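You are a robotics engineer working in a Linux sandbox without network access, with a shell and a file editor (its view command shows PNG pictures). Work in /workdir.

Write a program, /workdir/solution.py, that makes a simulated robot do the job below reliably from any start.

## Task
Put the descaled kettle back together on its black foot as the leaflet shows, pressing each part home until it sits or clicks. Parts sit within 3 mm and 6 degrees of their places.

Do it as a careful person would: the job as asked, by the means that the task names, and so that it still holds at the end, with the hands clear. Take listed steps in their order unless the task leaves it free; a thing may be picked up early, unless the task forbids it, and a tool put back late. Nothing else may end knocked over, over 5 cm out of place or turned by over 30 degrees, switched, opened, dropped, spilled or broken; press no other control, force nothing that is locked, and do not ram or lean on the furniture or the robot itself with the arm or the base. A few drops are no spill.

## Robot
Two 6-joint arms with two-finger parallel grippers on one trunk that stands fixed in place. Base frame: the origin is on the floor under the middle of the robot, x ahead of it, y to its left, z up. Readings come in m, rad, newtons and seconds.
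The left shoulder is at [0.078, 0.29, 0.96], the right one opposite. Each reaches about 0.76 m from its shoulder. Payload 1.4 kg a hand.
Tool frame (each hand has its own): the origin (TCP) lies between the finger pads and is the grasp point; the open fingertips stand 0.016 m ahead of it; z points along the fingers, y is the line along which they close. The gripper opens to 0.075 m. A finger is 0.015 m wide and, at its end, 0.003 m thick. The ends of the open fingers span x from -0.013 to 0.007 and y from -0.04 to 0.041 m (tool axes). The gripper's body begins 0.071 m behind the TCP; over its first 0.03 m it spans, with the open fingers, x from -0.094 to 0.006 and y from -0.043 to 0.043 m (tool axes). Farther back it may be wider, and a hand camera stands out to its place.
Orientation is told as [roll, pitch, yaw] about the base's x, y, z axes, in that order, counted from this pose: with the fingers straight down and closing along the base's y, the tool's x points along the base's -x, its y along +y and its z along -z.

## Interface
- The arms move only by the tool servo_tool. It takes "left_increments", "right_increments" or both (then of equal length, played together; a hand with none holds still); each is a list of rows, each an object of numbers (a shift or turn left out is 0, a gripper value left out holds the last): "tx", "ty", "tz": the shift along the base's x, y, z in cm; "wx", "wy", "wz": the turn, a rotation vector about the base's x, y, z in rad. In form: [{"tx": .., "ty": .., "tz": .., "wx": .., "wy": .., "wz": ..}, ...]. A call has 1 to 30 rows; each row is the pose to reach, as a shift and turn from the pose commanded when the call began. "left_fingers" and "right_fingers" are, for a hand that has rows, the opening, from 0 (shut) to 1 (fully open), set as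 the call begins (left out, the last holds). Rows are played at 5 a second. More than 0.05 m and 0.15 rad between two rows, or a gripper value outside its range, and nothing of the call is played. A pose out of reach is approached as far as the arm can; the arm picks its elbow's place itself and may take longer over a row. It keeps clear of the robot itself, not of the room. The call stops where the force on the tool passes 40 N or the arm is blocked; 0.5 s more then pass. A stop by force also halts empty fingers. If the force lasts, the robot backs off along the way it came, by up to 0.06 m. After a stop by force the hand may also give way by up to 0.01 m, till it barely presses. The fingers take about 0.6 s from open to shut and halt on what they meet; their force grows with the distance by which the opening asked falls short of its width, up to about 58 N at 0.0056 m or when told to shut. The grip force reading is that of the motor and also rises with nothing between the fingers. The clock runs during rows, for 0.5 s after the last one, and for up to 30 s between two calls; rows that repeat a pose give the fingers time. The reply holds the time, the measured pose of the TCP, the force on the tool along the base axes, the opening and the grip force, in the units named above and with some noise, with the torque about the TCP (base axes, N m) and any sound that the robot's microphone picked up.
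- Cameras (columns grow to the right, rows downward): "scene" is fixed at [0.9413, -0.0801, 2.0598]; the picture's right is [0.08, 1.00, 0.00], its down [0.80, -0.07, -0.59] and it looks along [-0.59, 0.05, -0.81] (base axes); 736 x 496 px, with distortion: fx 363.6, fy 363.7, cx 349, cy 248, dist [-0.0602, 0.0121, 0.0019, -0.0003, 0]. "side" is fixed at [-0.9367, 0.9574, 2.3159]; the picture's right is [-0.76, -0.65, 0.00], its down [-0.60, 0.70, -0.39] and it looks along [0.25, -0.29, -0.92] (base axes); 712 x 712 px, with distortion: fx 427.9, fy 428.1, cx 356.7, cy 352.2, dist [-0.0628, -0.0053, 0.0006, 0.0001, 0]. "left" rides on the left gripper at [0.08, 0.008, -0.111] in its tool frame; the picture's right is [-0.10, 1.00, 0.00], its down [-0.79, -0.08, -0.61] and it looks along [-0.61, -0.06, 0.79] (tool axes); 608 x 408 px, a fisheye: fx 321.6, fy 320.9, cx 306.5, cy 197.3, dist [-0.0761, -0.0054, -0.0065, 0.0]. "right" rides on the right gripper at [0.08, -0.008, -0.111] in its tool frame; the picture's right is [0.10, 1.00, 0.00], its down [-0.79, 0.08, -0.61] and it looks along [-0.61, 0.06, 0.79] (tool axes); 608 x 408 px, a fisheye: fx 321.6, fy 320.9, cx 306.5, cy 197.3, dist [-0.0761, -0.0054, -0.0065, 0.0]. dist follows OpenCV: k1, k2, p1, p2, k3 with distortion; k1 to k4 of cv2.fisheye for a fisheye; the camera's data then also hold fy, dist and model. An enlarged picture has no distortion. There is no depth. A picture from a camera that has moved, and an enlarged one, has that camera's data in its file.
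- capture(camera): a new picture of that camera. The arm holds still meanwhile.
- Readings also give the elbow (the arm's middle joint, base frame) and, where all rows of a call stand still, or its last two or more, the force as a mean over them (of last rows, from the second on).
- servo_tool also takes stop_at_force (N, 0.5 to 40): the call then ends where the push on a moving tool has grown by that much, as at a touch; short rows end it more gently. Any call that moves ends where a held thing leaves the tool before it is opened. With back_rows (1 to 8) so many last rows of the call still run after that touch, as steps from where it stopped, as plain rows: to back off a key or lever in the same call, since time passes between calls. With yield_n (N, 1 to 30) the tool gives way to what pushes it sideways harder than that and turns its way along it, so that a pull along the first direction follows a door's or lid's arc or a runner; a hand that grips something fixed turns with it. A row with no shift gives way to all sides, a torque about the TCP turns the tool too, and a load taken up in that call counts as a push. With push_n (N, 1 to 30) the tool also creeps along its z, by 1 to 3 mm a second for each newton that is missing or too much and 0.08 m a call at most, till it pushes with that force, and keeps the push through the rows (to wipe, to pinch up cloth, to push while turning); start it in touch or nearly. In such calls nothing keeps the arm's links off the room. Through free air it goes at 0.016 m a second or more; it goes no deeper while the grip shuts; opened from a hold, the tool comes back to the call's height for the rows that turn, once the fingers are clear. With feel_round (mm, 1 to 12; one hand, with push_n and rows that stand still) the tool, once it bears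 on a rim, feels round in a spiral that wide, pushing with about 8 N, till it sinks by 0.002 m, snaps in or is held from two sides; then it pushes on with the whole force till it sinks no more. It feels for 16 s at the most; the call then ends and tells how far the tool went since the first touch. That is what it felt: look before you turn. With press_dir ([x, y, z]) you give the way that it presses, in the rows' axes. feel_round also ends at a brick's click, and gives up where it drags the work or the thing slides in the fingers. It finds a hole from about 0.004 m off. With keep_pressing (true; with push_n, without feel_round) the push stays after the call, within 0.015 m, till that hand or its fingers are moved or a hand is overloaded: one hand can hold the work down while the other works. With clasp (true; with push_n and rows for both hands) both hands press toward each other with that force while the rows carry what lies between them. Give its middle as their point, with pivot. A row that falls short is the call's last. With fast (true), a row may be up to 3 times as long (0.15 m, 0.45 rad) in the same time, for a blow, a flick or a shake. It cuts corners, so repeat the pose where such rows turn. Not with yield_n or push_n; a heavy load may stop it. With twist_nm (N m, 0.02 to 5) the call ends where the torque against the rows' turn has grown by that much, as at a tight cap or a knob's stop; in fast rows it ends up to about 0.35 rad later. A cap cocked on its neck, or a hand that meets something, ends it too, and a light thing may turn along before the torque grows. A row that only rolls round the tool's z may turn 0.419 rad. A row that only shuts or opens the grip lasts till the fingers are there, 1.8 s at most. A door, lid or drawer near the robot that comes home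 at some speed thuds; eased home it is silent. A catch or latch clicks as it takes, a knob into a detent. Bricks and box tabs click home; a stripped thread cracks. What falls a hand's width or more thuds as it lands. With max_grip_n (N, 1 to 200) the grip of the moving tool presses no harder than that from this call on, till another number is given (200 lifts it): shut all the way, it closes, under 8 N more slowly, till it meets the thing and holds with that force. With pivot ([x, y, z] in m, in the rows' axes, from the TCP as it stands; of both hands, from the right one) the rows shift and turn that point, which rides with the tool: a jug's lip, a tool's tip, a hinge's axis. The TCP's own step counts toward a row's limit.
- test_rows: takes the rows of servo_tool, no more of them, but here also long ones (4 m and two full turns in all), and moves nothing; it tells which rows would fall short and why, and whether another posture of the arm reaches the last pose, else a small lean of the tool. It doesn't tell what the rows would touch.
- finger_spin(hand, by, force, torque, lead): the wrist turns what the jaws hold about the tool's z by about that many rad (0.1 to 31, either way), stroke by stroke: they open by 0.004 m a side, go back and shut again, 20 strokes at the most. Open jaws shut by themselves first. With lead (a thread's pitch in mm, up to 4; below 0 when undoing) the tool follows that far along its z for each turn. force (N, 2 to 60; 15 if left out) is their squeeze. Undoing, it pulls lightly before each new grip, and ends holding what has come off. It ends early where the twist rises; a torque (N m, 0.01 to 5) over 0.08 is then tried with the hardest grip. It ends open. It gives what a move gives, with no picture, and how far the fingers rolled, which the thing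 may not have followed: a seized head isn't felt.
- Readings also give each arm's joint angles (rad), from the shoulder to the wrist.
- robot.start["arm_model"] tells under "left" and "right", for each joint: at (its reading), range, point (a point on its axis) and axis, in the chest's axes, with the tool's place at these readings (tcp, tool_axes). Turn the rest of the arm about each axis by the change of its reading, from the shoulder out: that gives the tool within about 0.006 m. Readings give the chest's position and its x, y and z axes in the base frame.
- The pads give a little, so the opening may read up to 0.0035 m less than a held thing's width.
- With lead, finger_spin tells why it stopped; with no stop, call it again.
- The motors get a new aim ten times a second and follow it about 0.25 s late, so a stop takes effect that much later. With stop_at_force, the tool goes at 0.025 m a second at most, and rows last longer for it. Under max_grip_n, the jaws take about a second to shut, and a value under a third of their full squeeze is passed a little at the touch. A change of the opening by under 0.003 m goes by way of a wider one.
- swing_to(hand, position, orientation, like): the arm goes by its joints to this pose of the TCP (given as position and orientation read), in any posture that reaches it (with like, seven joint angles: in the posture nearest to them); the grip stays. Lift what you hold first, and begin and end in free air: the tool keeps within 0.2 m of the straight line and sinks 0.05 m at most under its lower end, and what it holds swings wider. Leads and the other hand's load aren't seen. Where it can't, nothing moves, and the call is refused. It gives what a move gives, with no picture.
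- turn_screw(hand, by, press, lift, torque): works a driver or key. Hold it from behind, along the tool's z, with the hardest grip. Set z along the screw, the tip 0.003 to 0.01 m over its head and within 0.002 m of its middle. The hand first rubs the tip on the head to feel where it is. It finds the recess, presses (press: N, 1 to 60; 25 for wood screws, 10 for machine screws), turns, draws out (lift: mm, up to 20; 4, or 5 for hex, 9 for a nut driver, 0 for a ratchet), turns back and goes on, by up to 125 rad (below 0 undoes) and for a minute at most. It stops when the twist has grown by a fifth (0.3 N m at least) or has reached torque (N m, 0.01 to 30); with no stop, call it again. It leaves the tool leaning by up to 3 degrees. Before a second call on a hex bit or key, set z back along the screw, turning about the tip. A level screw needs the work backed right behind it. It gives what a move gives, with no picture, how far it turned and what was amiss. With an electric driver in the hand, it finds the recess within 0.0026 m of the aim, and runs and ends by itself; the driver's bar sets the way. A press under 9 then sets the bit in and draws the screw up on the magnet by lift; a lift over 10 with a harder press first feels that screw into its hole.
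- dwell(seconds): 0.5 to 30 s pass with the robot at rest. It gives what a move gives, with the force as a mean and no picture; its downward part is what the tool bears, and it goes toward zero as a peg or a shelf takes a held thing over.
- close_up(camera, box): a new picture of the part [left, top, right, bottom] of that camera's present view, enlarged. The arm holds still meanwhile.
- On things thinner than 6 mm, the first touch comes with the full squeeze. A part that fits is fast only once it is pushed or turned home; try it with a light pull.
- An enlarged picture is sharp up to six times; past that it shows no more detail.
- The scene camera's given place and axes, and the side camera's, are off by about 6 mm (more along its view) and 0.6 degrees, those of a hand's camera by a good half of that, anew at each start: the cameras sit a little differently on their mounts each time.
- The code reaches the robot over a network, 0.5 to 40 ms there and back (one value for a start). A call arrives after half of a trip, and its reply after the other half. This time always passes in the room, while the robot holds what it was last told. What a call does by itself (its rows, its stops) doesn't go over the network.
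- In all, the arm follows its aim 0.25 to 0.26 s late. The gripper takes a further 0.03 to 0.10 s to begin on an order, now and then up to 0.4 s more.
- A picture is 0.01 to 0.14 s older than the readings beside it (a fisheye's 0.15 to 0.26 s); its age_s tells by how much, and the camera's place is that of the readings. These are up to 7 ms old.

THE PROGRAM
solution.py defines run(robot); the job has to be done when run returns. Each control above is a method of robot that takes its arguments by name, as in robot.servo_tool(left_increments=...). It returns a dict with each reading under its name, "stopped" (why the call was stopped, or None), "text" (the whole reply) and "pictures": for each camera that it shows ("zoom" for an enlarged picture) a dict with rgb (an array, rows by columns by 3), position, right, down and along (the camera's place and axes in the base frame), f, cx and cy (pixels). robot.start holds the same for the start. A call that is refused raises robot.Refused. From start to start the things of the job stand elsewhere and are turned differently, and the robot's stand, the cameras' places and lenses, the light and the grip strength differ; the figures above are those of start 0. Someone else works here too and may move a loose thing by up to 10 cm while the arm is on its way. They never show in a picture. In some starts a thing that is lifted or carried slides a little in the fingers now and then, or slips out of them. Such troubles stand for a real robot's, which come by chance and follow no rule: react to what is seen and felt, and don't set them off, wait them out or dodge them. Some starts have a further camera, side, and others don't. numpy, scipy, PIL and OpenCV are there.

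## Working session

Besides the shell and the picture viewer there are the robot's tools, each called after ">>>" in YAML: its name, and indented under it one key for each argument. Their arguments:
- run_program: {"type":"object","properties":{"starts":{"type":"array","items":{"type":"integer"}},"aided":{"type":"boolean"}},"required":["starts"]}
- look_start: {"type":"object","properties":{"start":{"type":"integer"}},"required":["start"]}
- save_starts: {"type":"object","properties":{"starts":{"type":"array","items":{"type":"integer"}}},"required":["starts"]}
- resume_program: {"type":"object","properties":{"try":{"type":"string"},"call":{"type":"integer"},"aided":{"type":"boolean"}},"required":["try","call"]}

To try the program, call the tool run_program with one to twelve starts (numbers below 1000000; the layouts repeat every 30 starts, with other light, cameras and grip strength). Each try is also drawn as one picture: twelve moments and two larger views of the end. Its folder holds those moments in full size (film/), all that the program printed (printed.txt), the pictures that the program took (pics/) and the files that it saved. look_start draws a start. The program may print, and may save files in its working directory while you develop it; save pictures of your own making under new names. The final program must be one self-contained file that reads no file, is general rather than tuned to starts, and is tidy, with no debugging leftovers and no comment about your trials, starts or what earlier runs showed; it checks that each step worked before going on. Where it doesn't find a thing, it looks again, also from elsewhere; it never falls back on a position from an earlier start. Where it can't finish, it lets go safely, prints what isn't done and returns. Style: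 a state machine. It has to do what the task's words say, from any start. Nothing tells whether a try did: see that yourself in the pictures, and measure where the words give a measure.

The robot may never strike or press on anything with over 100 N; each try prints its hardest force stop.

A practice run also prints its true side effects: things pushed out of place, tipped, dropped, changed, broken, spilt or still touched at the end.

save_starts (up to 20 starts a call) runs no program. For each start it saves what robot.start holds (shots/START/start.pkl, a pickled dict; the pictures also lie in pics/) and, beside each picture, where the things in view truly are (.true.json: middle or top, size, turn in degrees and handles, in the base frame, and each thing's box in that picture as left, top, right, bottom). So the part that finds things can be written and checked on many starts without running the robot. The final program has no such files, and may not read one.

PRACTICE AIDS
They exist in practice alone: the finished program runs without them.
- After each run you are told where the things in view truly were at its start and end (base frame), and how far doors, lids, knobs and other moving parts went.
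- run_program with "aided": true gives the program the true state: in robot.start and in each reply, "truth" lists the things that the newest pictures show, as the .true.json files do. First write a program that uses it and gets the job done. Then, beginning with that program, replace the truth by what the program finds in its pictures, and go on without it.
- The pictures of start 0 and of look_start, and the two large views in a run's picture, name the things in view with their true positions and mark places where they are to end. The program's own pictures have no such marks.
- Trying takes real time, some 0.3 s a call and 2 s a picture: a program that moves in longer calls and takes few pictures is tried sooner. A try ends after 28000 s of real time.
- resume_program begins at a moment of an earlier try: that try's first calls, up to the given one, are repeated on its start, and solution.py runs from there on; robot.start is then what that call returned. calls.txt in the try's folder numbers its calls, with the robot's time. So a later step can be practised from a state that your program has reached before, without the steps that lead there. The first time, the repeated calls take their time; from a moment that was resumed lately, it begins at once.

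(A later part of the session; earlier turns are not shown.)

```bash
cd /workdir && cat src/k_plan.py src/l_eyes.py
```

```text
# ---------------------------------------------------------------- planning

BACK_OFF = 0.03
HAND_CORNERS = np.array([(7, 3, 16), (-6, 3, 16), (-90, 24, -50), (7, 24, -50), (96, 0, -98), (103, 0, -114)]) * MM

# A hold at one end of a move: the part's pose, the tool's, the jaws' opening there, the empty
# hand's way off, and the height that is free for the full hand.
Stop = namedtuple("Stop", "part tool opening way_off rise")
Move = namedtuple("Move", "cost arm grasp source target")
# What all moves of a part cost, the first of them, and whether that ends at the part's place.
Plan = namedtuple("Plan", "cost move final")


def tightness(free):
    """What it costs to have only so much room."""
    return 2.5 * np.maximum(0, 1 - free / (4.5 * MM)) ** 2


class Station:
    """A pose in which a part is taken up or set down, and what each grasp costs each arm there.

    The pose comes in variants that serve alike. The costs start as lower bounds; clearance is
    checked only for the holds that get a chance.
    """

    def __init__(self, rooms, kind, poses, rise, gaps, extra=0.0):
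        self.rooms, self.kind, self.poses, self.gaps = rooms, kind, poses, gaps
        self.rise, self.stops = np.broadcast_to(rise, len(poses)), {}
        ups = np.tensordot(poses[:, 2], kind.tools, (1, 1))[..., None]
        half = kind.widths[:, None] / 2 + HAND_CORNERS[:, 1]
        heights = ups[:, :, 3] + ups[:, :, 0] * HAND_CORNERS[:, 0] - np.abs(ups[:, :, 1]) * half + ups[:, :, 2] * HAND_CORNERS[:, 2]
        free = heights.min(-1) - rooms[0].bench.ground(carry(poses[0], kind.centre), -0.02)
        rows, columns = np.nonzero((free > 0.7 * MM) & (ups[:, :, 2, 0] < 0.2))
        tools = poses[rows] @ kind.tools[columns]
        ends = np.array([tools, shifted(tools, -BACK_OFF * tools[:, :3, 2]), shifted(tools, np.outer(self.rise[rows], EZ))])
        self.cramp = tightness(free.clip(0)).astype(np.float16)
        common = 0.8 * np.arccos(np.clip(-tools[:, 2, 2], -1, 1)) ** 2 + self.cramp[rows, columns]
        self.costs = np.full((len(rooms), *free.shape), np.inf, np.float16)
        for costs, room in zip(self.costs, rooms):
            margin = room.arm.solve(ends)[1].min(0).clip(0)
            costs[rows, columns] = np.where(margin > 0.07, common + 1.5 * np.exp(-margin / 0.15) + 0.1 * np.exp(-margin), np.inf)
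        self.costs += np.reshape(extra, (-1, 1))

    def least(self):
        """The cost of each arm's each grasp, in one row."""
        return self.costs.astype(np.float32).min(1).ravel()

    def hold(self, choice):
        """Arm, variant and grasp for a place in that row."""
        side, column = divmod(choice, len(self.kind.grasps))
        return side, int(self.costs[side, :, column].argmin()), column

    def check(self, hold):
        """Put a hold's clearance into its cost."""
        side, row, column = hold
        room, grasp, T = self.rooms[side], self.kind.grasps[column], self.poses[row]
        tool, best = T @ grasp.tool, (np.inf, None)

        def clearance(opening, shifts):
            return room.clearance(room.arm.solve(np.array([shifted(tool, shift) for shift in shifts]))[0], hand_balls(opening), 6 * MM).min()

        def own_clearance(opening, shifts):
            balls = hand_balls(opening)
            centres = carry(grasp.tool, balls[:, :3]) + (np.array(shifts) @ T[:3, :3])[:, None]
            return (self.kind.tree.query(centres, distance_upper_bound=0.04)[0] - balls[:, 3]).min()

        closes = own_clearance(grasp.width + 4 * MM, [tool[:3, 2] * MM]) > 0
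        carried = closes and clearance(grasp.width + 2 * min(self.gaps), [np.zeros(3)])
        if carried > MM:
            carried = clearance(grasp.width, np.outer(np.linspace(0, self.rise[row], 2 + int(self.rise[row] / 0.01)), EZ))
        for number, way in enumerate((-tool[:3, 2], EZ) if carried > MM else ()):
            shifts = np.outer(np.linspace(0, BACK_OFF, 5), way)
            for rank, gap_ in enumerate(self.gaps):
                opening = min(grasp.width + 2 * gap_, WIDEST)
                if 0.3 * (rank + number) + tightness(carried) < best[0] and own_clearance(opening, shifts) > 0.5 * gap_ - 0.5 * MM:
                    free = min(carried, clearance(opening, shifts))
                    cost = 0.3 * (rank + number) + tightness(free)
                    if free > MM and cost < best[0]:
                        best = cost, Stop(T, tool, opening, way * BACK_OFF, self.rise[row])
        self.costs[hold] += max(best[0] - self.cramp[row, column], 0)
        self.stops[hold] = best[1]


def best_move(source, target, limit=9.0):
    """The cheapest arm and grasp that serve at two stations, if one is below a limit."""
    kind = source.kind
    while True:
        totals = source.least() + target.least() + np.tile(kind.penalties, 2)
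        choice = int(totals.argmin())
        if totals[choice] >= limit:
            return None
        holds = [(station, station.hold(choice)) for station in (source, target)]
        unchecked = [(station, hold) for station, hold in holds if hold not in station.stops]
        if not unchecked:
            side, _, column = source.hold(choice)
            return Move(totals[choice], source.rooms[side].arm, kind.grasps[column], *[station.stops[hold] for station, hold in holds])
        Station.check(*unchecked[-1])


class Planner:
    """Chooses the moves that bring one part to its place, by way of the table where one grasp will not do.

    The kettle is reckoned with as it will stand when the part is due. For a part that is in a hand
    already, the first move keeps to that hand and its hold.
    """

    TAKING = np.array([7, 4.5, 2.8]) * MM
    LEAVING = np.array([4, 2.2]) * MM
    STOP_COST, EASY, HARD, HOPELESS = 1.5, 3.0, 4.5, 30.0

    def __init__(self, bench, part, keep_off=()):
        self.bench, self.part, self.keep_off = bench, part, keep_off
        holder, finals = bench.holder(part), bench.finals(bench.site)
        self.kind = part.kind.with_holds(part.spurned, holder and Grasp(inv(part.local), inv(part.local)[:3, 3], holder.width + MM, 3.0))
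        others = [body for body in bench.lying if part not in body.line()]
        coming = [Frame(finals[body], shape=body.shape) for body in bench.parts[:bench.parts.index(part)] if not body.seated]
        self.now, self.then = ([Room(bench, arm, bodies, [bench.other(arm).parked]) for arm in bench.arms] for bodies in (others, others + coming))
        self.source, self.seat = self.taking(self.now), self.seating(finals[part])
        if holder:
            hold = bench.arms.index(holder), 0, len(self.kind.grasps) - 1
            self.source.costs[:] = np.inf
            self.source.costs[hold], self.source.stops[hold] = -3.0, None

    def taking(self, rooms):
        skin = carry(self.part.T, self.kind.shape.skin)
        things = rooms[0].coarse.data
        beside = things[cKDTree(skin[:, :2]).query(things[:, :2], distance_upper_bound=0.008)[0] < 1, 2]
        rise = np.clip(beside.max(initial=0) + 0.014 - skin[:, 2].min(), 0.022, 0.05)
        return Station(rooms, self.kind, self.kind.variants(self.part.T), rise, self.TAKING)

    def seating(self, goal):
        kind = self.kind
        drops = np.repeat(kind.drops, kind.turns)
        poses = shifted(np.tile(goal @ kind.spins, (len(kind.drops), 1, 1)), np.outer(drops, EZ))
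        return Station(self.then, kind, poses, kind.approach - drops, self.LEAVING, np.minimum(150 * drops, 0.5 + 20 * drops))

    def table_stops(self):
        """For level places with room about them: where the part is let go, where it then lies, and what that stop costs."""
        bench, kind = self.bench, self.kind
        things = cKDTree(np.vstack([self.now[0].coarse.data, bench.kettle_at(bench.site), *self.keep_off])[:, :2])

        def space(points, margin):
            level = bench.in_zone(points, margin + 0.02) & (bench.ground(points, margin) == bench.ground(points, -margin))
            return things.query(points[:, :2])[0] * level

        spots = np.array(list(itertools.product(np.arange(0.25, 0.6, 0.015), np.arange(-0.54, 0.5, 0.015), [0.0])))
        spots[:, 2] = bench.ground(spots)
        reach = np.max([np.linalg.norm((spots - arm.chain.points[0])[:, :2], axis=1) for arm in bench.arms], axis=0)
        spaces = space(spots, kind.girth + 6 * MM) - kind.girth
        worth = np.where(spaces > 0.012, 3 - 2 * np.exp(-spaces / 0.04) - 0.5 * (reach > 0.56) - np.abs(spots[:, 0] - 0.43), 0)
        outline, stops = kind.shape.skin[kind.shape.skin_rank < 300 / len(kind.shape.skin)], []
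        for _ in range(12):
            if worth.any():
                spot = spots[worth.argmax()]
                worth[np.linalg.norm(spots - spot, axis=1) < 0.085] = 0
                for rest, shakiness in kind.steady_rests:
                    for yaw in np.arange(0, 360 / (kind.turns if abs(rest[2, 2]) > 0.99 else 1), 20) * DEG:
                        T = upright(*spot, yaw) @ rest
                        room = space(carry(T, outline), 5 * MM).min()
                        if room > 0.012:
                            lying, *tipping = [Station(self.then, kind, kind.variants(upright(*spot, yaw) @ way), 0.022, self.TAKING)
                                               for way in [rest, *kind.tipping_into(rest)]]
                            cost = self.STOP_COST + shakiness + 2 * math.exp(-room / 0.012)
                            stops += [(lying, lying, cost)] + [(station, lying, cost + 3) for station in tipping]
        return stops

    def direct(self, source):
        move = best_move(source, self.seat)
        return Plan(move.cost if move else self.HOPELESS, move, True)

    def by_way_of_table(self, source, limit, dead_end=np.inf):
        """The cheapest chain of moves with at least one stop; a chain that ends on the table costs a dead end more."""
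        ends, starts, extras = zip((self.seat, self.seat, 0.0), *self.table_stops())
        leaving, taking = (np.array([station.least() for station in stations]) for stations in (ends, starts))
        best, extras, penalties = Plan(limit, None, False), np.float32(extras), np.float32(np.tile(self.kind.penalties, 2))
        for round_ in range(120):
            onward, successors = np.r_[0, extras[1:] + dead_end].astype(np.float32), {}
            for _ in range(3):
                totals = taking + ((leaving + onward[:, None]).min(0) + penalties)
                better = np.flatnonzero(totals.min(1) + extras < onward - 1e-3)
                choices = totals[better].argmin(1)
                successors.update(zip(better, (leaving[:, choices] + onward[:, None]).argmin(0)))
                onward[better] = totals[better, choices] + extras[better]
            totals = (leaving + (source.least() + penalties)).min(1) + np.r_[np.inf, onward[1:]]
            chain = [totals.argmin()]
            if totals.min() > best.cost - 0.2 - 0.03 * round_:
                break
            while chain[-1] in successors:
                chain.append(successors[chain[-1]])
            moves = [best_move(start, ends[i]) for start, i in zip([source] + [starts[i] for i in chain], chain)]
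            for i in chain:
                leaving[i], taking[i] = ends[i].least(), starts[i].least()
            if all(moves):
                cost = sum(move.cost for move in moves) + extras[chain].sum() + (dead_end if chain[-1] else 0)
                best = min(best, Plan(cost, moves[0], False), key=lambda plan: plan.cost)
        return best

    def to_seat(self):
        plan = self.direct(self.source)
        detour = plan.cost > self.EASY and self.by_way_of_table(self.source, plan.cost - 0.5)
        return detour if detour and detour.move else plan

    def aside(self, limit=HOPELESS):
        return self.by_way_of_table(self.source, limit, dead_end=10)

    def early(self):
        """A move to make now, if the kettle would leave the part hard to take."""
        source = self.taking(self.then)
        later = self.direct(source).cost
        if later > self.HARD:
            later = self.by_way_of_table(source, later).cost
        return self.by_way_of_table(self.source, later - 1) if later > self.HARD else Plan(later, None, False)


def in_the_way(bench, site, room=0.018):
    """The loose parts that would leave less than some room about the kettle; tall ones need more."""
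    kettle = cKDTree(bench.kettle_at(site)[:, :2])
    skins = {part: carry(part.T, part.shape.skin) for part in bench.lying if part is not bench.foot}
    return [part for part, skin in skins.items()
            if kettle.query(skin[:, :2])[0].min() < room + 0.032 * (skin[:, 2].max() > TABLE_TOP + 0.06)]


def choose_site(bench):
    """Where the foot is to stand: on the bare table in reach of both arms, turned so that the right one can put in the handle."""
    shoulder = bench.arms[1].chain.points[0]
    choices = []
    for x, y in itertools.product(np.arange(0.38, 0.46, 0.015), np.arange(-0.13, 0.08, 0.01)):
        spot = np.array([x, y, TABLE_TOP])
        away = (spot - shoulder)[:2]
        site = upright(*spot, math.atan2(away[1], away[0]) + np.interp(norm(away), (0.38, 0.5), (22, 34)) * DEG)
        if bench.in_zone(spot, 0.068) and bench.ground(carry(site, bench.foot.shape.skin), 0.012).max() < TABLE_TOP + MM:
            strain = (max(norm((spot - arm.chain.points[0])[:2]) - reach for arm, reach in zip(bench.arms, (0.38, 0.35))) / 0.06) ** 2
            choices.append((strain + 0.6 * len(in_the_way(bench, site)), site))
    if not choices:
        raise Setback("there is no room for the kettle between the boards")
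    return min(choices, key=lambda choice: choice[0])[1]


def next_move(bench, due):
    """The part to move next for the sake of the one that is due, and its plan."""
    held = next((arm.held for arm in bench.arms if arm.held), None)
    if held:
        planner = Planner(bench, held)
        plan = held is due and planner.to_seat()
        return held, plan if plan and plan.move else planner.aside()
    if due is bench.foot:
        for room, method in ((0.018, Planner.aside), (0.13, Planner.early)):
            for part in in_the_way(bench, bench.site, room):
                plan = method(Planner(bench, part))
                if plan.move:
                    return part, plan
    plan = Planner(bench, due).to_seat()
    if plan.move:
        return due, plan
    skin = carry(due.T, due.shape.skin)
    apart = {part: part.kind.tree.query(carry(inv(part.T), skin[::5]))[0].min() - part.middle[2] + TABLE_TOP
             for part in bench.lying if not part.seated and part is not due}
    for part in sorted(apart, key=apart.get):
        clearing = apart[part] < 0.03 and Planner(bench, part, [around(due, 0.07)]).aside()
        if clearing and clearing.move:
            return part, clearing
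    return due, plan


# ------------------------------------------------------------- close looks

CUBE = np.vstack([np.eye(3), -np.eye(3)])
PINCH = np.array([0, 0, 7]) * MM


def around(body, margin):
    """Points that frame a body with a margin."""
    skin = body.shape.skin[body.shape.skin_rank < 80 / len(body.shape.skin)]
    return (carry(body.T, skin)[:, None] + CUBE * margin).reshape(-1, 3)


def slide_doubt(part, mm, degrees):
    """Covariance of a held part for a slide along the pads and a turn about the pinch."""
    back = inv(part.local)
    A = np.kron(np.eye(2), back[:3, :3])
    A[:3, 3:] = skew(carry(back, PINCH)) @ back[:3, :3]
    return A @ doubt(np.array([1, 0.3, 1]) * mm, np.array([0.5, 1, 0.5]) * degrees) @ A.T


class Look:
    """Pictures from one or both hands, enlarged about some points, and the poses that they put right."""

    NEAR = (3.5, 2.2, 1.4, 0.9, 0.6)
    WIDE = (11, 8, 5.5) + NEAR
    SEEN = 0.28
    CELL = 0.025

    def __init__(self, bench, arms, points=None):
        self.bench, self.tools = bench, [arm.tool for arm in arms]
        self.pictures = [arm.picture(points) for arm in arms]
        self.bodies, self.before, self.results = [], {}, []
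        for picture in self.pictures:
            picture.shade = SHADE

    def verdict(self, body):
        return verdict(self.pictures, body, self.bench.screens)

    def least_verdict(self, bodies):
        """The best verdict on any of some bodies, in the picture where that is worst; a picture that hides them has no say."""
        screens = self.bench.screens
        verdicts = [[verdict([picture], body, screens) for body in bodies if colour_score(picture, body, screens)[1] > 0.3]
                    for picture in self.pictures]
        return min([max(each) for each in verdicts if each], default=max(map(self.verdict, bodies)))

    @staticmethod
    def _adopt(belief):
        for frame, state in belief.items():
            frame.local, frame.covariance = state

    def _attempt(self, guess, reaches):
        self._adopt(guess)
        frames = list(self.before)
        priors = [blend(np.eye(4), self.before[frame][0], 0.75) if frame in self.tools else frame.local for frame in frames]
        matches, covariance = fit(self.pictures, self.bodies, self.bench.screens, frames, reaches, priors)
        worth = (score(matches) + score(matches, self.bodies[0])) / 2 - 0.04 * (reaches != self.NEAR)
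        self.results.append((worth, {frame: (frame.local, covariance[6 * i:6 * i + 6, 6 * i:6 * i + 6]) for i, frame in enumerate(frames)}))
        self._adopt(self.before)

    def fit(self, bodies, free, guesses=()):
        """Fit some frames and the hands' own slop, as they stand and then by each guess at what has changed.

        A guess gives frames other poses and covariances; it has to do clearly better to be believed.
        The frames keep what has been learnt of them.
        """
        self.bodies, self.results = bodies, []
        self.before = {frame: (frame.local, frame.covariance) for frame in free + self.tools}
        self._attempt({}, self.NEAR)
        self._attempt({}, self.WIDE)
        self.consider(guesses, self.WIDE[1:])

    def consider(self, guesses, reaches=WIDE[2:]):
        """Add further guesses to the last fit."""
        self._adopt(self.before)
        for guess in guesses:
            self._attempt(guess, reaches)
        self._adopt(max(self.results, key=lambda result: result[0])[1])

    def _displacement(self, picture, bodies):
        """The shift across a picture's view after which some bodies' outlines suit it best."""
        middle = bodies[0].middle
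        edges = picture.edges(middle, 2 * MM)
        slid, _ = edges.slide(*outline_of(picture, bodies, self.bench.screens, 2 * edges.stride), self.CELL * picture.scale(middle))
        return picture.eye + picture.rays(picture.pixels(middle) + slid) * norm(middle - picture.eye) - middle

    def realignments(self, bodies, riders):
        """Guesses at where the hands are: by how each sees some bodies, or by how the second sees what rides with the first."""
        choices = [[-self._displacement(picture, bodies) for picture in self.pictures]]
        for picture, shift in zip(self.pictures[1:], choices[0][1:]):
            across, along = shift + self._displacement(picture, riders), unit(bodies[0].middle - picture.eye)
            choices += [[across + along * depth * MM, shift] for depth in (0, -9, 9)]
        return [{tool: (inv(tool.parent.T) @ shifted(tool.T, shift), 2 * Arm.SLOP) for tool, shift in zip(self.tools, shifts)}
                for shifts in choices]

    def scout(self, frame, bodies, poses, axes):
        """Of some poses of a frame, each shifted a little along two axes, those where its bodies best suit each picture."""
        pitch = np.clip(bodies[0].shape.radius / 14, MM, 2.1 * MM)
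        steps = np.arange(-round(self.CELL / 2 / pitch), round(self.CELL / 2 / pitch) + 1) * pitch
        shifts = np.array(list(itertools.product(steps, steps))) @ axes
        screens = [screen for screen in self.bench.screens if frame not in screen.line()]
        for picture in self.pictures:
            finds = []
            for T in poses:
                there = Frame(T)
                moved = [Frame(inv(frame.T) @ body.T, there, shape=body.shape) for body in bodies]
                if picture.faces(moved[0]):
                    edges = picture.edges(moved[0].middle, 1.5 * pitch)
                    worths = edges.agreement(*outline_of(picture, moved, moved, 4 * edges.stride), shifts)
                    there.local = shifted(T, shifts[worths.argmax()])
                    colour, seen = colour_score(picture, moved[0], screens)
                    finds.append((worths.max() * (0.3 + 0.7 * colour) * min(1.0, 2 * seen), there.local))
            for _, T in sorted(finds, key=lambda find: -find[0])[:4 // len(self.pictures)]:
                yield frame.local @ inv(frame.T) @ T

    def shoves(self, frame, bodies, reach):
        """Guesses at where a thing that stands on the table may have been pushed to, and how it may have been turned."""
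        bench, steps, level = self.bench, np.arange(-reach, reach + MM, self.CELL), np.array([EX, EY])
        others = [body for body in bench.lying if frame not in body.line()]
        shifts = np.array([shift for shift in itertools.product(steps, steps, [0]) if norm(shift) < reach + self.CELL / 2])
        shifts[:, 2] = bench.ground(frame.middle + shifts) - bench.ground(frame.middle)
        places = [T for T in self.scout(frame, bodies, [shifted(frame.T, shift) for shift in shifts], level)
                  if all(norm(carry(T, frame.shape.middle) - body.middle) > body.kind.girth for body in others)]
        turns = [turned(T, EZ * turn, T[:3, 3] if T[2, 2] > 0.9 else carry(T, frame.shape.middle))
                 for T in places[:3] for turn in steps / self.CELL * 9 * DEG]
        for T in self.scout(frame, bodies, turns, level):
            yield {frame: (T, into(T, doubt((4, 4, 1), (0.5, 0.5, 8))))}

    def slips(self, part):
        """Guesses at how a part may have slid in the fingers: along the pads, about the pinch, or along its own rim."""
        turns = [turned(part.local, EY * turn * DEG, PINCH) for turn in (0, -7, 7, -15, 15, -24, 24, -35, 35)]
        spins = [part.local @ upright(yaw=turn * DEG) for turn in (-5, 5, -10, 10, -16, 16) if part.kind.turns == 1]
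        for local in self.scout(part, [part], part.parent.T @ np.array(turns + spins), part.parent.T[:3, ::2].T):
            yield {part: (local, slide_doubt(part, 3, 6))}


def share_seen(body, eye, screens):
    points = carry(body.T, body.shape.skin[body.shape.skin_from(carry(inv(body.T), eye), 150)])
    hidden = [screen.shape.hides(carry(inv(screen.T), eye), carry(inv(screen.T), points)) for screen in screens
              if screen is not body and norm(screen.middle - body.middle) < 0.2 + screen.shape.radius]
    return 1 - np.any(hidden, axis=0).mean() if len(points) else 0.0


def vantages(bench, worker, tools, part, T):
    """Postures in which the other hand sees a part at a pose from another side than the working hand, best first.

    The working hand will be at the first of some tool poses then, and needs room for the others.
    """
    helper, there = bench.other(worker), Frame(T, shape=part.shape)
    screens = [Frame(tools[0] @ piece.local, shape=piece.shape) for piece in worker.hand] + [there]
    screens += [body for body in bench.lying if body is not part] + [bench.stand]
    focus = (there.middle + T[:3, 3]) / 2
    sight = unit(focus - (tools[0] @ worker.camera.local)[:3, 3])
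    views, likings = [], []
    for distance, roll, dip, aside in itertools.product((0.22, 0.27, 0.32, 0.38), (0, -45, 45, -90, 90), (66, 76), (0, -18, 18, -34, 34)):
        turn = rot(EX * roll * DEG) @ rot(EZ * aside * DEG) @ rot(-EY * dip * DEG) @ FINGERS_DOWN
        views.append(pose(turn, -EX * distance) @ pose(None, -helper.camera.local[:3, 3]))
        likings.append((1 - abs(roll) / 570 - abs(aside) / 200 - (dip - 66) / 100) / math.sqrt(distance))
    choices = []
    for azimuth, (elevation, liking) in itertools.product(np.arange(0, 360, 20) * DEG, ((12, 0.7), (27, 1), (42, 1), (57, 0.9))):
        aim = rot(EZ * azimuth) @ rot(EY * elevation * DEG)
        joints, margins = helper.solve(pose(aim, focus) @ np.array(views))
        if margins.max() > 0.1:
            seen = np.prod([0.1 + share_seen(body, focus - 0.27 * aim @ EX, screens) for body in (there, part.host)])
            worths = liking * norm(np.cross(aim @ EX, sight)) * seen * np.array(likings)
            choices += zip(worths[margins > 0.1], joints[margins > 0.1])
    room = Room(bench, helper, bench.known, worker.solve(np.array(tools))[0])
    postures = np.array([q for _, q in sorted(choices, key=lambda choice: -choice[0])])
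    for first in range(0, len(postures), 100):
        batch = postures[first:first + 100]
        yield from batch[room.clearance(batch, ROUGH_HAND, 0.03) > 0.02]
```

```bash
cd /workdir && cat src/n_seek.py src/j_room.py; cat exp1.py
```

```text
# ------------------------------------------------------ looking for lost parts

class Search:
    """Looks for parts that are not where they were: close by, then over the whole table, then from many sides."""

    def __init__(self, survey):
        self.survey, self.bench = survey, survey.bench

    def _scan_from(self, arm, postures, lost=None):
        """A scan from the first of some postures that the arm can get to."""
        bench = self.bench
        room = Room(bench, arm)
        for q in postures:
            corners = room.clearance(q, ROUGH_HAND, 0.03) > 0.02 and route_to(bench, arm, q, WIDEST)
            if corners:
                arm.sweep(corners)
                arm.set_fingers(WIDEST)
                look = Look(bench, [arm])
                look.fit(bench.fixtures, [])
                if lost:
                    self._try_nearby(look, lost)
                return [Scan(bench, still(look.pictures[0], arm.hand))]
        return []

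    def _try_nearby(self, look, part):
        """See whether a lost part, with all that sits on it, has only been pushed along, or has come to sit in its place."""
        bench, before = self.bench, part.local
        group = sorted([each for each in bench.parts if part in each.line()], key=lambda each: -each.shape.radius)
        seats = [{part: (part.goal, doubt((1, 1, 4), 3))}] if part is bench.due and part.host in bench.known else []
        part.known, part.covariance = True, into(before, doubt((4, 4, 1), (2, 2, 8)))
        look.fit(group, [part], seats)
        look.consider(look.shoves(part, group[:2], 0.1))
        part.known = look.verdict(group[0]) > Survey.SURE
        if not part.known:
            part.local = before

    def glance(self, part):
        """Scans, from up to two sides, of where a part was thought to be, by the nearer free hand."""
        bench, scans = self.bench, []
        place = np.r_[part.middle[:2], TABLE_TOP]
        arm = min(bench.arms, key=lambda arm: norm(place - arm.chain.points[0]) + 0.3 * norm(place - arm.tool.T[:3, 3]) + bool(arm.held))
        park(bench, bench.other(arm))
        part.hang(None)
        part.known, poses = False, []
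        for distance, elevation, azimuth in itertools.product((0.27, 0.33, 0.39), (65, 50, 78), np.arange(0, 360, 20) * DEG):
            eye = place - rot(EZ * azimuth) @ rot(EY * elevation * DEG) @ EX * distance
            poses.append(pose(rot(EZ * azimuth) @ rot(EY * (elevation - 62) * DEG) @ FINGERS_DOWN, eye) @ pose(None, -arm.camera.local[:3, 3]))
        joints, margins = arm.solve(np.array(poses))
        high_enough = np.array(poses)[:, 2, 3] > TABLE_TOP + self.tallest_lost + 0.04
        joints = joints[(margins > 0.1) & high_enough]
        for roll in (-0.8, 0.8):
            if not part.known:
                scans += self._scan_from(arm, sorted(joints, key=lambda q: abs(q[5] - roll) + 10 * arm.pose_at(q)[2, 3]), part)
        return scans

    @property
    def tallest_lost(self):
        lost = [part for part in self.bench.parts if part not in self.bench.known]
        return max([part.shape.skin[:, 2].max() + (part.T[2, 3] - TABLE_TOP) * part.seated for part in lost], default=0.0)

    def overview(self):
        """A scan from the fixed camera, which also shows what else has been moved."""
        bench = self.bench
        for arm in bench.arms:
            park(bench, arm)
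        picture = self.survey.overview()
        for part in [part for part in bench.known if not part.parent]:
            if colour_score(picture, part, bench.fixtures)[1] > 0.7 and verdict([picture], part, bench.fixtures) < 0.1:
                part.known = False
        return [Scan(bench, picture)]

    def check_table(self):
        """Make sure that the fixed camera still shows each loose part as it did before, where no arm hides it."""
        bench, picture = self.bench, self.survey.overview(0.5)
        picture.shade = SHADE
        centres, radii = map(np.concatenate, zip(*[arm.balls(arm.q, ROUGH_HAND) for arm in bench.arms]))
        for part in bench.lying:
            apart = np.linalg.norm(np.cross(centres - part.middle, unit(picture.eye - part.middle)), axis=1) - radii
            if not part.seated and apart.min() > part.shape.radius and colour_score(picture, part, bench.fixtures)[1] > 0.85:
                (place, before), now = part.last_sight, verdict([picture], part, bench.fixtures)
                part.last_sight = part.middle, now
                if now < 0.5 * (before if norm(place - part.middle) < 4 * MM else min(before, 0.5)) - 0.08:
                    raise Lost(part)

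    def check_heading(self, part):
        """Have the fixed camera tell which way a nearly round part faces, as a hand's view may miss what shows it."""
        if len(part.kind.twins) > 1:
            for arm in self.bench.arms:
                park(self.bench, arm)
            settle_twins([self.survey.overview(0.8)], part, self.bench.fixtures)

    def tours(self):
        scans = []
        for arm in [arm for arm in self.bench.arms if not arm.held]:
            for x, y, z, *angles in Survey.TOUR:
                lowest = max(z, TABLE_TOP + self.tallest_lost + 0.05)
                scans += self._scan_from(arm, [arm.posture(x, y, lowest + more, *angles) for more in (0, 0.04, 0.08)])
            park(self.bench, arm)
        return scans

    def _find_kettle(self, scans):
        """Look for the foot with all that sits on it."""
        bench, foot, pictures = self.bench, self.bench.foot, [scan.picture for scan in scans]
        group = [part for part in bench.parts if foot in part.line()]
        mark = max(group, key=lambda part: part.shape.radius)
        raised, best = inv(foot.T) @ mark.T, (Survey.LIKELY, foot.local, False)
        for _, T in [found for scan in scans for found in scan.find(mark.kind, [shifted(mark.kind.rests[0], EZ * raised[2, 3])], 4)]:
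            T = T @ inv(raised)
            foot.local, foot.covariance = upright(*T[:2, 3], bench.ground(T[:3, 3]), heading(T)), doubt((8, 8, 1), (1, 1, 8))
            fit(pictures, group, bench.fixtures + group, [foot], (8, 5, 3, 2, 1))
            best = max(best, (verdict(pictures, mark, bench.fixtures + group), foot.local, True), key=lambda result: result[0])
        _, foot.local, foot.known = best

    def _gather(self, scans, needed):
        if scans and not self.bench.foot.known and self.bench.foot.seated:
            self._find_kettle(scans)
        if scans and (self.bench.foot.known or not self.bench.foot.seated):
            self.survey.gather(scans, needed, 4, every_rest=True)

    def run(self, part):
        """Look for a part, beginning where it was last thought to be, if anywhere."""
        scans = self.glance(part) if part.known else []
        if not part.known:
            self._gather(scans, Survey.SURE)
        if not part.known:
            scans += self.overview()
            self._gather(scans[-1:], Survey.LIKELY)
        if not part.known:
            scans = self.tours() + scans
            self._gather(scans, Survey.LIKELY)
        if not part.known:
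            raise Missing(f"the {part.name} is nowhere to be seen")
        if not part.parent:
            self.check_heading(part)


# ------------------------------------------------------ clearance and routes

ROUGH_HAND = np.vstack([PALM_BALLS[:16:5] + (0, 0, 0, 0.02), PALM_BALLS[3:13:3] + (0, 0, 0, 0.02), PALM_BALLS[16:],
                        np.array([(x, y, z, r) for y in (-42, 0, 42) for x, z, r in ((-3, 0, 22), (-18, -35, 32), (-62, -52, 32))]) * MM])


def load_balls(shape, local):
    """Spheres on the skin of a part that rides with the tool."""
    points = carry(local, shape.skin[shape.skin_rank < 160 / len(shape.skin)])
    return np.column_stack([points, np.full(len(points), 0.06 * shape.radius)])


class Room:
    """All that one arm has to keep clear of, as it stands now."""

    WALL = -0.32
    LEAFLET_SLOPE = 0.35
    FAR = 0.016

    def __init__(self, bench, arm, bodies=None, partner=None):
        """By default it holds the parts that are in no hand, and the other arm where it is."""
        self.bench, self.arm = bench, arm
        self.bodies = bench.lying if bodies is None else bodies
        holders = bench.rack.shape.skin[bench.rack.shape.skin[:, 2] > (BOARD[2] + 1) * MM]
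        points = np.vstack([carry(bench.rack.T, holders)] + [carry(body.T, body.shape.skin) for body in self.bodies])
        self.fine = cKDTree(points)
        self.coarse = cKDTree(points[np.unique(np.round(points / 0.007), axis=0, return_index=True)[1]])
        other = bench.other(arm)
        centres, radii = other.balls(np.array([other.q] if partner is None else partner), ROUGH_HAND)
        stands = [each.chain.points[0] * (1, 1, 0) + EZ * z for each in bench.arms for z in (0.88, 0.94)]
        trunk = [(-0.03, 0, z) for z in np.arange(0.9, 1.4, 0.07)]
        self.centres = np.vstack([centres.reshape(-1, 3), trunk, stands])
        self.radii = np.r_[np.tile(radii, len(centres)) + bench.elbow_room, [0.07] * len(trunk), [0.06] * len(stands)]
        self.movers = len(self.radii) - len(stands) - len(trunk)

    def gaps(self, centres, radii, far=FAR):
        """The least free distance about each set of spheres, told only up to some way off."""
        gaps = centres[..., 2] - self.bench.ground(centres, 0.7 * radii + MM)
        small = radii < 0.008
        for tree, group in ((self.fine, small), (self.coarse, ~small)):
            if group.any():
                near = tree.query(centres[..., group, :], distance_upper_bound=radii[group].max() + far)[0]
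                gaps[..., group] = np.minimum(gaps[..., group], near)
        x, y, z = np.moveaxis(carry(inv(self.bench.rack.T), centres), -1, 0)
        leaflet = np.maximum(Bench.LEAFLET_CORNER[0] + self.LEAFLET_SLOPE * z - x, y - Bench.LEAFLET_CORNER[1])
        return np.minimum((np.minimum(gaps, np.minimum(y - self.WALL, leaflet)) - radii).min(-1), far)

    def clearance(self, q, riders, far=FAR):
        """The same for the whole arm in some postures, with spheres that ride with its tool."""
        centres, radii = self.arm.balls(q, riders)
        large = np.flatnonzero((radii > 0.012) | (np.arange(len(radii)) % 6 == 0))
        apart = np.linalg.norm(centres[..., large, None, :] - self.centres, axis=-1) - self.radii - radii[large, None]
        apart[..., large >= len(riders), self.movers:] = far
        slab = np.linalg.norm(np.maximum(centres[..., ::2] - np.multiply(STAND, MM), 0), axis=-1) - radii - 0.01
        return np.min([self.gaps(centres, radii, far), apart.min((-1, -2)), slab.min(-1)], axis=0)

    def _ways(self, start, end, first, last):
        """Lists of postures from one to another, by ever higher and wider detours."""
        arm = self.arm
        levels = [0] + [level for level in np.arange(0.80, 1.12, 0.025) if level > min(first[2], last[2])]
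        detours = [(max(level - first[2], 0) + max(level - last[2], 0) + (0 if aside is None else 0.02 + abs(aside)), level, aside)
                   for level in levels for aside in (None, 0, -0.06, 0.06, -0.12, 0.12)]
        for _, level, aside in sorted(detours, key=lambda detour: detour[0]):
            rise, sink = (arm.displaced(q, EZ * max(level - place[2], 0)) for q, place in ((start, first), (end, last)))
            corners = [rise] if level > first[2] else []
            if aside is not None:
                middle = (rise + sink) / 2
                corners.append(arm.displaced(middle, np.array([aside, 0, max(level - arm.pose_at(middle)[2, 3], 0)])))
            yield corners + ([sink] if level > last[2] else []) + [end]

    def _passage(self, start, end, riders):
        """Postures that lead from one to another: as low as is safe, and with no load over the open jug."""
        arm = self.arm
        first, last = (arm.pose_at(q)[:3, 3] for q in (start, end))
        at_ends = np.clip(self.clearance(np.array([start, end]), riders), (-0.02, -MM), 6 * MM) - 1.5 * MM
        open_tops = [body.T[:2, 3] for body in self.bodies if arm.held and body.kind.name == "jug"
                     and min(norm(body.T[:2, 3] - place[:2]) for place in (first, last)) > 0.06]
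        best = (np.inf, None)
        for number, corners in enumerate(self._ways(start, end, first, last)):
            if best[0] <= 0.15 * MM * number:
                break
            path = np.vstack([np.linspace(a, b, 2 + int(arm.distance(a, b) / 0.012)) for a, b in zip([start, *corners], corners)])
            places = arm.pose_at(path)[:, :2, 3]
            away = np.linalg.norm(places[:, None] - (first[:2], last[:2]), axis=2)
            free = self.clearance(path, riders)
            if (free >= np.minimum((at_ends + 0.03 * away).min(1), 5 * MM)).all():
                lack = (np.minimum((at_ends + 0.15 * away).min(1), 0.013) - free).clip(0).max()
                over = sum((np.linalg.norm(places - top, axis=1) < np.minimum(0.06 + 0.2 * away.min(1), 0.08)).any() for top in open_tops)
                best = min(best, (lack + (0.15 * number + 6 * over) * MM, corners), key=lambda route: route[0])
        return best[1]

    def _way_out(self, q, riders):
        """Postures that lead by short straight steps from a tight place to where there is more room."""
        arm, corners = self.arm, [q]
        ways = [unit(np.array(way, float)) for way in itertools.product((-1, 0, 1), (-1, 0, 1), (0, 1)) if any(way)]
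        for _ in range(4):
            T, here = arm.pose_at(corners[-1]), self.clearance(corners[-1], riders, 0.04)
            joints, margins = arm.solve(np.array([[shifted(T, way * step * MM) for step in (5, 10, 15, 20)] for way in [-T[:3, 2]] + ways]))
            free = np.where(margins > 0.03, self.clearance(joints, riders, 0.04), -1)
            gains = np.where(free.min(1) > min(here - MM, 5 * MM), free[:, -1] - here, 0)
            if gains.max() > MM:
                corners.append(joints[gains.argmax(), -1])
        return corners

    def route(self, end, riders):
        """Postures that lead the arm to another one; failing a plain way, out of tight places first, and then by a high stop."""
        arm = self.arm
        passage = self._passage(arm.q, end, riders)
        if passage or self.clearance(end, riders) < -2.5 * MM:
            return passage
        leaving, arriving = (self._way_out(q, riders) for q in (arm.q, end))
        passage = self._passage(leaving[-1], arriving[-1], riders)
        for stop in [arm.posture(x, y, 1.06, 0, 30) for x in (0.3, 0.42) for y in (0.3, 0.15, 0, -0.15)]:
            halves = passage or [self._passage(a, b, riders) for a, b in ((leaving[-1], stop), (stop, arriving[-1]))]
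            passage = passage or all(halves) and halves[0] + halves[1]
        return leaving[1:] + passage + arriving[-2::-1] if passage else None
def run(robot):
    pickle.dump(robot.start, open('start.pkl', 'wb')); LIMIT[0] = 900
    quiet(lambda: experiment(robot))
PLANS = {0: ('foot jug handle', 'push'), 9: ('foot jug handle', 'pull twist'), 6: ('foot jug handle switch', 'pull'), 2: ('foot jug handle switch', 'gentle push pull'),
         3: ('foot jug handle', 'gentle twist push'), 1: ('foot jug lid', 'push'), 4: ('foot jug lid', 'pull twist'), 5: ('foot jug lid knob', 'gentle push pull'), 7: ('foot jug lid knob', 'pull'), 8: ('foot jug', 'push pull twist')}
def experiment(robot):
    names, tests = PLANS[start_number(robot)]; job = Job(Spy(robot)); only(job, names); bench = job.bench
    _put = Handling.put_in
    def put_in(h):
        arm, part = h.arm, h.part
        if part.kind.name != names.split()[-1]: return _put(h)
        h._enter(0.0); hosts = part.host.line(); foot = bench.foot; F0 = foot.T; local = part.local
        def bal(): return bench.heard('snap') - bench.heard('pop')
        def do(force, up=0, yaw=0):
            T = turned(shifted(T0, EZ * up * MM), EZ * yaw * DEG, (T0 @ local)[:3, 3])
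            _bear(arm, T, push_at(bench, part.goal[:3, 3], force), part.local[:3, 3]); F = arm.force
            look = Look(bench, h.watch.arms, np.vstack([around(part, 0.012), around(foot, 0.01)]))
            for x in hosts: x.covariance = doubt(1, 1)
            foot.covariance = doubt(2, 2); part.covariance = slide_doubt(part, .5, 1)
            out = sys.stdout; sys.stdout = open(os.devnull, 'w'); look.fit([part] + hosts, [part] + hosts); sys.stdout = out
            print('X %d f%.1f up%.1f yaw%d F%s tool%s %.1f|' % (bench.robot.n, force, up, yaw, f1(F), f1(gap(T0, arm.tool.T)[0] / MM), gap(T0, arm.tool.T)[1][2] / DEG),
                  ' '.join('%s z%.1f%s' % (x.kind.name[:3], x.miss()[0][2] / MM, f1(x.miss()[1] / DEG)) for x in [part] + hosts[:-1]), 'foot z%.1f%s' % (gap(F0, foot.T)[0][2] / MM, f1(gap(F0, foot.T)[1] / DEG)),
                  '| ' + ' '.join('%s %d/%d/%d' % (k.split()[-1][:3], t['centre'][2] * 1000 + .5, t['yaw'], t['tilt']) for k, t in sorted(bench.robot.truth.items()) if any(w in k for w in names.split())), flush=True)
        def resnap(n):
            for up in (0, 1, 2, 4, 7):
                if bal() >= n: return
                do(0, up); do(3)
                if bal() < n: do(6)
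        T0 = h._over_seat(0); n = bal() + 1; s0 = bench.heard('snap')
        for f in (0, .7, 1.4, 2, 3, 4, 5, 6, 8, 10) if 'gentle' in tests else (3, 6, 9):
            do(f)
            if bench.heard('snap') > s0: break
        for test in tests.split():
            p0 = bench.heard('pop')
            if test == 'push':
                for f in (3, 5, 7, 9, 12, 16) + (22, 30) * (part.kind.name in ('lid', 'knob')):
                    do(f)
                    if bench.heard('pop') > p0 or norm(gap(F0, foot.T)[1][:2]) > 2 * DEG: break
                do(1); resnap(n)
            if test == 'pull':
                for up in (0, 1, 2, 4, 6, 9, 12, 16):
                    do(0, up)
                    if bench.heard('pop') > p0 or part.miss()[0][2] > 4 * MM: break
                do(0); do(3); resnap(n)
            if test == 'twist':
                for yaw in (2, 5, 9, -5):
                    do(1, 0, yaw)
                    if bench.heard('pop') > p0: break
                do(1); resnap(n)
        raise TimeoutError
    Handling.put_in = put_in
    job.run()
```

```bash
cd /workdir && cp -r src bak/src_0440 && python3 st.py 23 | cut -c1-260; grep -h "heard" runs/023_start*/log.txt runs/024_start*/log.txt | sed 's/.*\] //' | sort | uniq -c | sort -rn | head -12 | cut -c1-250; cat lg.sh st.py
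```

```text
0 foo:96m2 blo:74 the:87S the:88S pla:135e2 rin:82e2 jug:76m2S pip:96e2 fil:164m2p1 gau:68 han:155e6S swi:0
1 foo:162m3 blo:81 the:68S the:70S pla:83 rin:77 jug:0p11
2 foo:187m3 blo:65 the:146m5S the:84S pla:69 rin:66 jug:87S pip:95e2 fil:94p1 gau:181e5 han:215m2e6S swi:0
3 foo:156m3 blo:67 the:81S the:82S pla:79 rin:78 jug:69S pip:223e6 fil:174m2e2p1PS gau:61 han:0e3SP
4 foo:130m4 blo:58 the:86S the:83S pla:99e2 rin:60 jug:63S pip:91 fil:149e3p1 gau:71 han:415m6e7S swi:128p4SP cap:0m5e16!!!!TTT
5 foo:95m2 blo:69 the:61S the:95m2p1S pla:56 rin:71 jug:69S pip:103 fil:183p1 gau:66 han:372m3e16S swi:0
6 foo:201m3 blo:111m2 the:101S the:274m5p1S pla:67 rin:76 jug:156e5S pip:118e3 fil:316m4e3p1 gau:93 han:120e2S swi:0
7 foo:105m3 blo:81m2 the:123e2p1S the:71S pla:86e2 rin:75 jug:166m3e2S pip:86e2 fil:137e2p1 gau:120e2 han:375m5e6S swi:141p4SP cap:130p4SPSPS len:126p4SSPP lid:93p3S kno:0p2SP
8 foo:86m2 blo:74 the:96p1S the:85p1S pla:76 rin:83 jug:59S pip:172m2e3p1 fil:127e3p1 gau:75 han:0m16
9 foo:139m3 blo:70 the:67S the:83m2S pla:68 rin:63 jug:124p2SPS pip:70 fil:92p1 gau:75 han:193e8S swi:0
     58 heard: snap
      7 | heard: snap
      6 heard: pop
      5 heard: snap, pop
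      2 | heard: pop
      1 heard: thud, thud
      1 heard: thud
      1 heard: pop, snap
# lg.sh RUN from to : log lines between two call numbers
python3 - "$@" <<'P'
import sys,re,glob
f=glob.glob('/workdir/runs/%s*/log.txt'%sys.argv[1]);f=[x for x in f if x.endswith(sys.argv[1]+'/log.txt')] or f
a,b=int(sys.argv[2]),int(sys.argv[3]);n=0
for l in open(f[0]):
    m=re.search(r'(?:look|call|!!) (\d+)',l)
    if m: n=int(m[1])
    if a<=n<=b and not l.startswith(('Setback','  table')): print(re.sub(r' slop.* F',' F',l.rstrip()).replace('-0.0','0').replace('0.0 ','0 ').replace(' 0.',' .').replace('-0.','-.').replace('[0.','[.')[:170])
P
# st.py run : per-step stats
import sys,re,glob
for f in sorted(glob.glob('/workdir/runs/%03d_start*/log.txt'%int(sys.argv[1])),key=lambda f:int(f.split('start')[1].split('/')[0])):
    cur=None;S={};state=''
    for l in open(f):
        m=re.match(r'== (\w+) (.*?)  call (\d+)  t (\d+)',l)
        if m:
            state=m[1];t=int(m[4])
            if m[2]!=cur:
                if cur is not None: S[cur]['t']+=t-t0
                cur=m[2];t0=t;S.setdefault(cur,dict(t=0,h='',m=0,e=0,p=0,s=''))
            if state=='PUT_IN': first=True
        elif cur is not None:
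            s=S[cur]
            if ' pinch ' in l: s['m']+=1
            if state=='PUT_IN' and 'look' in l and first: first=False;s['h']+='' if l.split('slop')[1].count('[')==2 else '!'
            if state=='PUT_IN' and 'bear 0' in l: s['e']+=1
            if state=='PRESS' and 'bear' in l: s['p']+=1
            if 'heard' in l: s['s']+=''.join(w[0].upper() for w in re.findall('snap|pop|thud',l))
    print(f.split('start')[1].split('/')[0],' '.join('%s:%d%s%s%s%s%s'%((k.split() or ['insp'])[0 if 'switch' in k else -1][:3],s['t'],'m%d'%s['m'] if s['m']>1 else '','e%d'%(s['e']-1) if s['e']>2 else '','p%d'%s['p'] if s['p'] else '',s['h'],s['s']) for k,s in S.items()))
```

```bash
cd /workdir && grep -n "==\|heard\|!!\|bear" runs/023_start7/log.txt | awk -F: '{ $1=""; print }' | sed -n '/PUT_IN handle/,$p' | cut -c1-130 | head -120
```

```text
 == PUT_IN handle  call 740  t 1295 cpu 170
 !! 741 the right arm was stopped  stopped in row 10 (right hand)  the held thing left the tool; the commanded pose is now the mea
 == RECOVER handle  call 741  t 1300 cpu 173
 == CHOOSE handle  call 751  t 1324 cpu 175
   bear 0  Fz -1.2 short [4.8 1.6 3.0]
 == CHOOSE handle  call 762  t 1349 cpu 180
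 == PUT_IN handle  call 776  t 1375 cpu 184
   bear 0  Fz 2.6 short [-0.1 0.0 6.5]
   bear 0  Fz 2.6 short [-1.2 -1.4 4.1]
   bear 0  Fz 3.4 short [-0.1 -1.4 6.2]
   bear 0  Fz 2.2 short [-0.3 0.2 6.2]
   bear 0  Fz 2.3 short [0.9 -0.5 5.9]
   bear 0  Fz 1.6 short [-1.1 -1.1 -1.9]
    [875] heard  snap
   bear 3  Fz 4.5 short [-1.4 -0.8 -2.2]
   bear 0  Fz -2.8 short [-0.6 -0.9 0.6]
 == PRESS handle  call 878  t 1519 cpu 204
 == CHOOSE switch block  call 880  t 1519 cpu 205
 == PUT_IN switch block  call 898  t 1560 cpu 208
   bear 0  Fz 1.4 short [-0.3 -0.3 1.7]
    [917] heard  snap, pop
   bear 3  Fz 6.4 short [0.1 0.2 -1.0]
   bear 6  Fz 6.0 short [-0.5 -0.1 -0.7]
   bear 0  Fz -1.7 short [-0.5 0.3 0.2]
 == PRESS switch block  call 921  t 1609 cpu 212
   bear 7  Fz 9.2 short [-0.9 -1.7 -2.4]
   bear 8  Fz 10.6 short [-1.3 -1.3 1.1]
   bear 12  Fz 15.6 short [-1.6 -0.1 1.0]
   bear 17  Fz 22.0 short [-3.9 -0.7 -0.5]
 == CHOOSE rocker cap  call 946  t 1660 cpu 218
 == PUT_IN rocker cap  call 962  t 1687 cpu 219
   bear 0  Fz 2.0 short [0.6 -0.6 2.0]
   bear 3  Fz 3.3 short [0.2 -0.4 0.5]
   bear 6  Fz 6.1 short [0.5 0.1 -1.1]
   bear 0  Fz -1.8 short [0.7 0.7 1.7]
 == PRESS rocker cap  call 982  t 1728 cpu 225
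   bear 7  Fz 10.0 short [-0.9 -3.2 -2.6]
    [1000] heard  snap
   bear 8  Fz 11.2 short [-1.2 -0.7 -0.3]
    [1004] heard  pop, snap
   bear 12  Fz 14.9 short [-1.7 -0.5 0.1]
    [1010] heard  pop
   bear 17  Fz 24.4 short [-3.1 -0.7 -1.6]
    [1011] heard  snap
 == CHOOSE pilot lens  call 1013  t 1790 cpu 230
 == PUT_IN pilot lens  call 1027  t 1815 cpu 232
    [1041] heard  snap
   bear 0  Fz 0.6 short [0.5 0.5 1.7]
   bear 3  Fz 1.6 short [-0.3 -0.0 -0.7]
   bear 6  Fz 7.8 short [-0.1 -0.0 -1.0]
   bear 0  Fz 1.0 short [0.4 0.6 1.9]
 == PRESS pilot lens  call 1048  t 1861 cpu 239
   bear 7  Fz 7.7 short [1.0 -2.8 -2.6]
    [1060] heard  snap, pop
   bear 8  Fz 7.6 short [-1.8 -0.5 -0.1]
    [1068] heard  pop
   bear 12  Fz 13.2 short [-0.7 -0.3 -0.3]
   bear 17  Fz 20.1 short [-1.8 0.2 -1.8]
 == CHOOSE lid  call 1076  t 1916 cpu 244
 == PUT_IN lid  call 1089  t 1940 cpu 246
   bear 0  Fz 1.6 short [-0.1 -0.4 0.2]
   bear 3  Fz 4.2 short [0.1 0.2 0.5]
   bear 6  Fz 6.8 short [-0.3 -0.1 -0.3]
   bear 0  Fz 0.1 short [0.3 0.4 1.3]
 == PRESS lid  call 1108  t 1980 cpu 252
    [1114] heard  snap
   bear 8  Fz 9.5 short [0.3 -1.4 -1.3]
   bear 12  Fz 10.5 short [-1.2 -1.2 -1.9]
   bear 17  Fz 21.0 short [-1.6 -1.6 -2.7]
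 == CHOOSE knob  call 1124  t 2009 cpu 257
 == PUT_IN knob  call 1140  t 2036 cpu 259
   bear 0  Fz 0.7 short [-0.0 -0.3 -0.7]
    [1155] heard  snap, pop
   bear 3  Fz 3.5 short [-0.3 -0.2 0.3]
   bear 6  Fz 6.0 short [-1.0 0.2 0.0]
   bear 0  Fz 1.8 short [-0.0 -0.5 2.2]
 == PRESS knob  call 1159  t 2081 cpu 266
   bear 8  Fz 12.7 short [-0.7 -0.1 -2.9]
   bear 12  Fz 19.7 short [-3.1 -0.7 -2.2]
```

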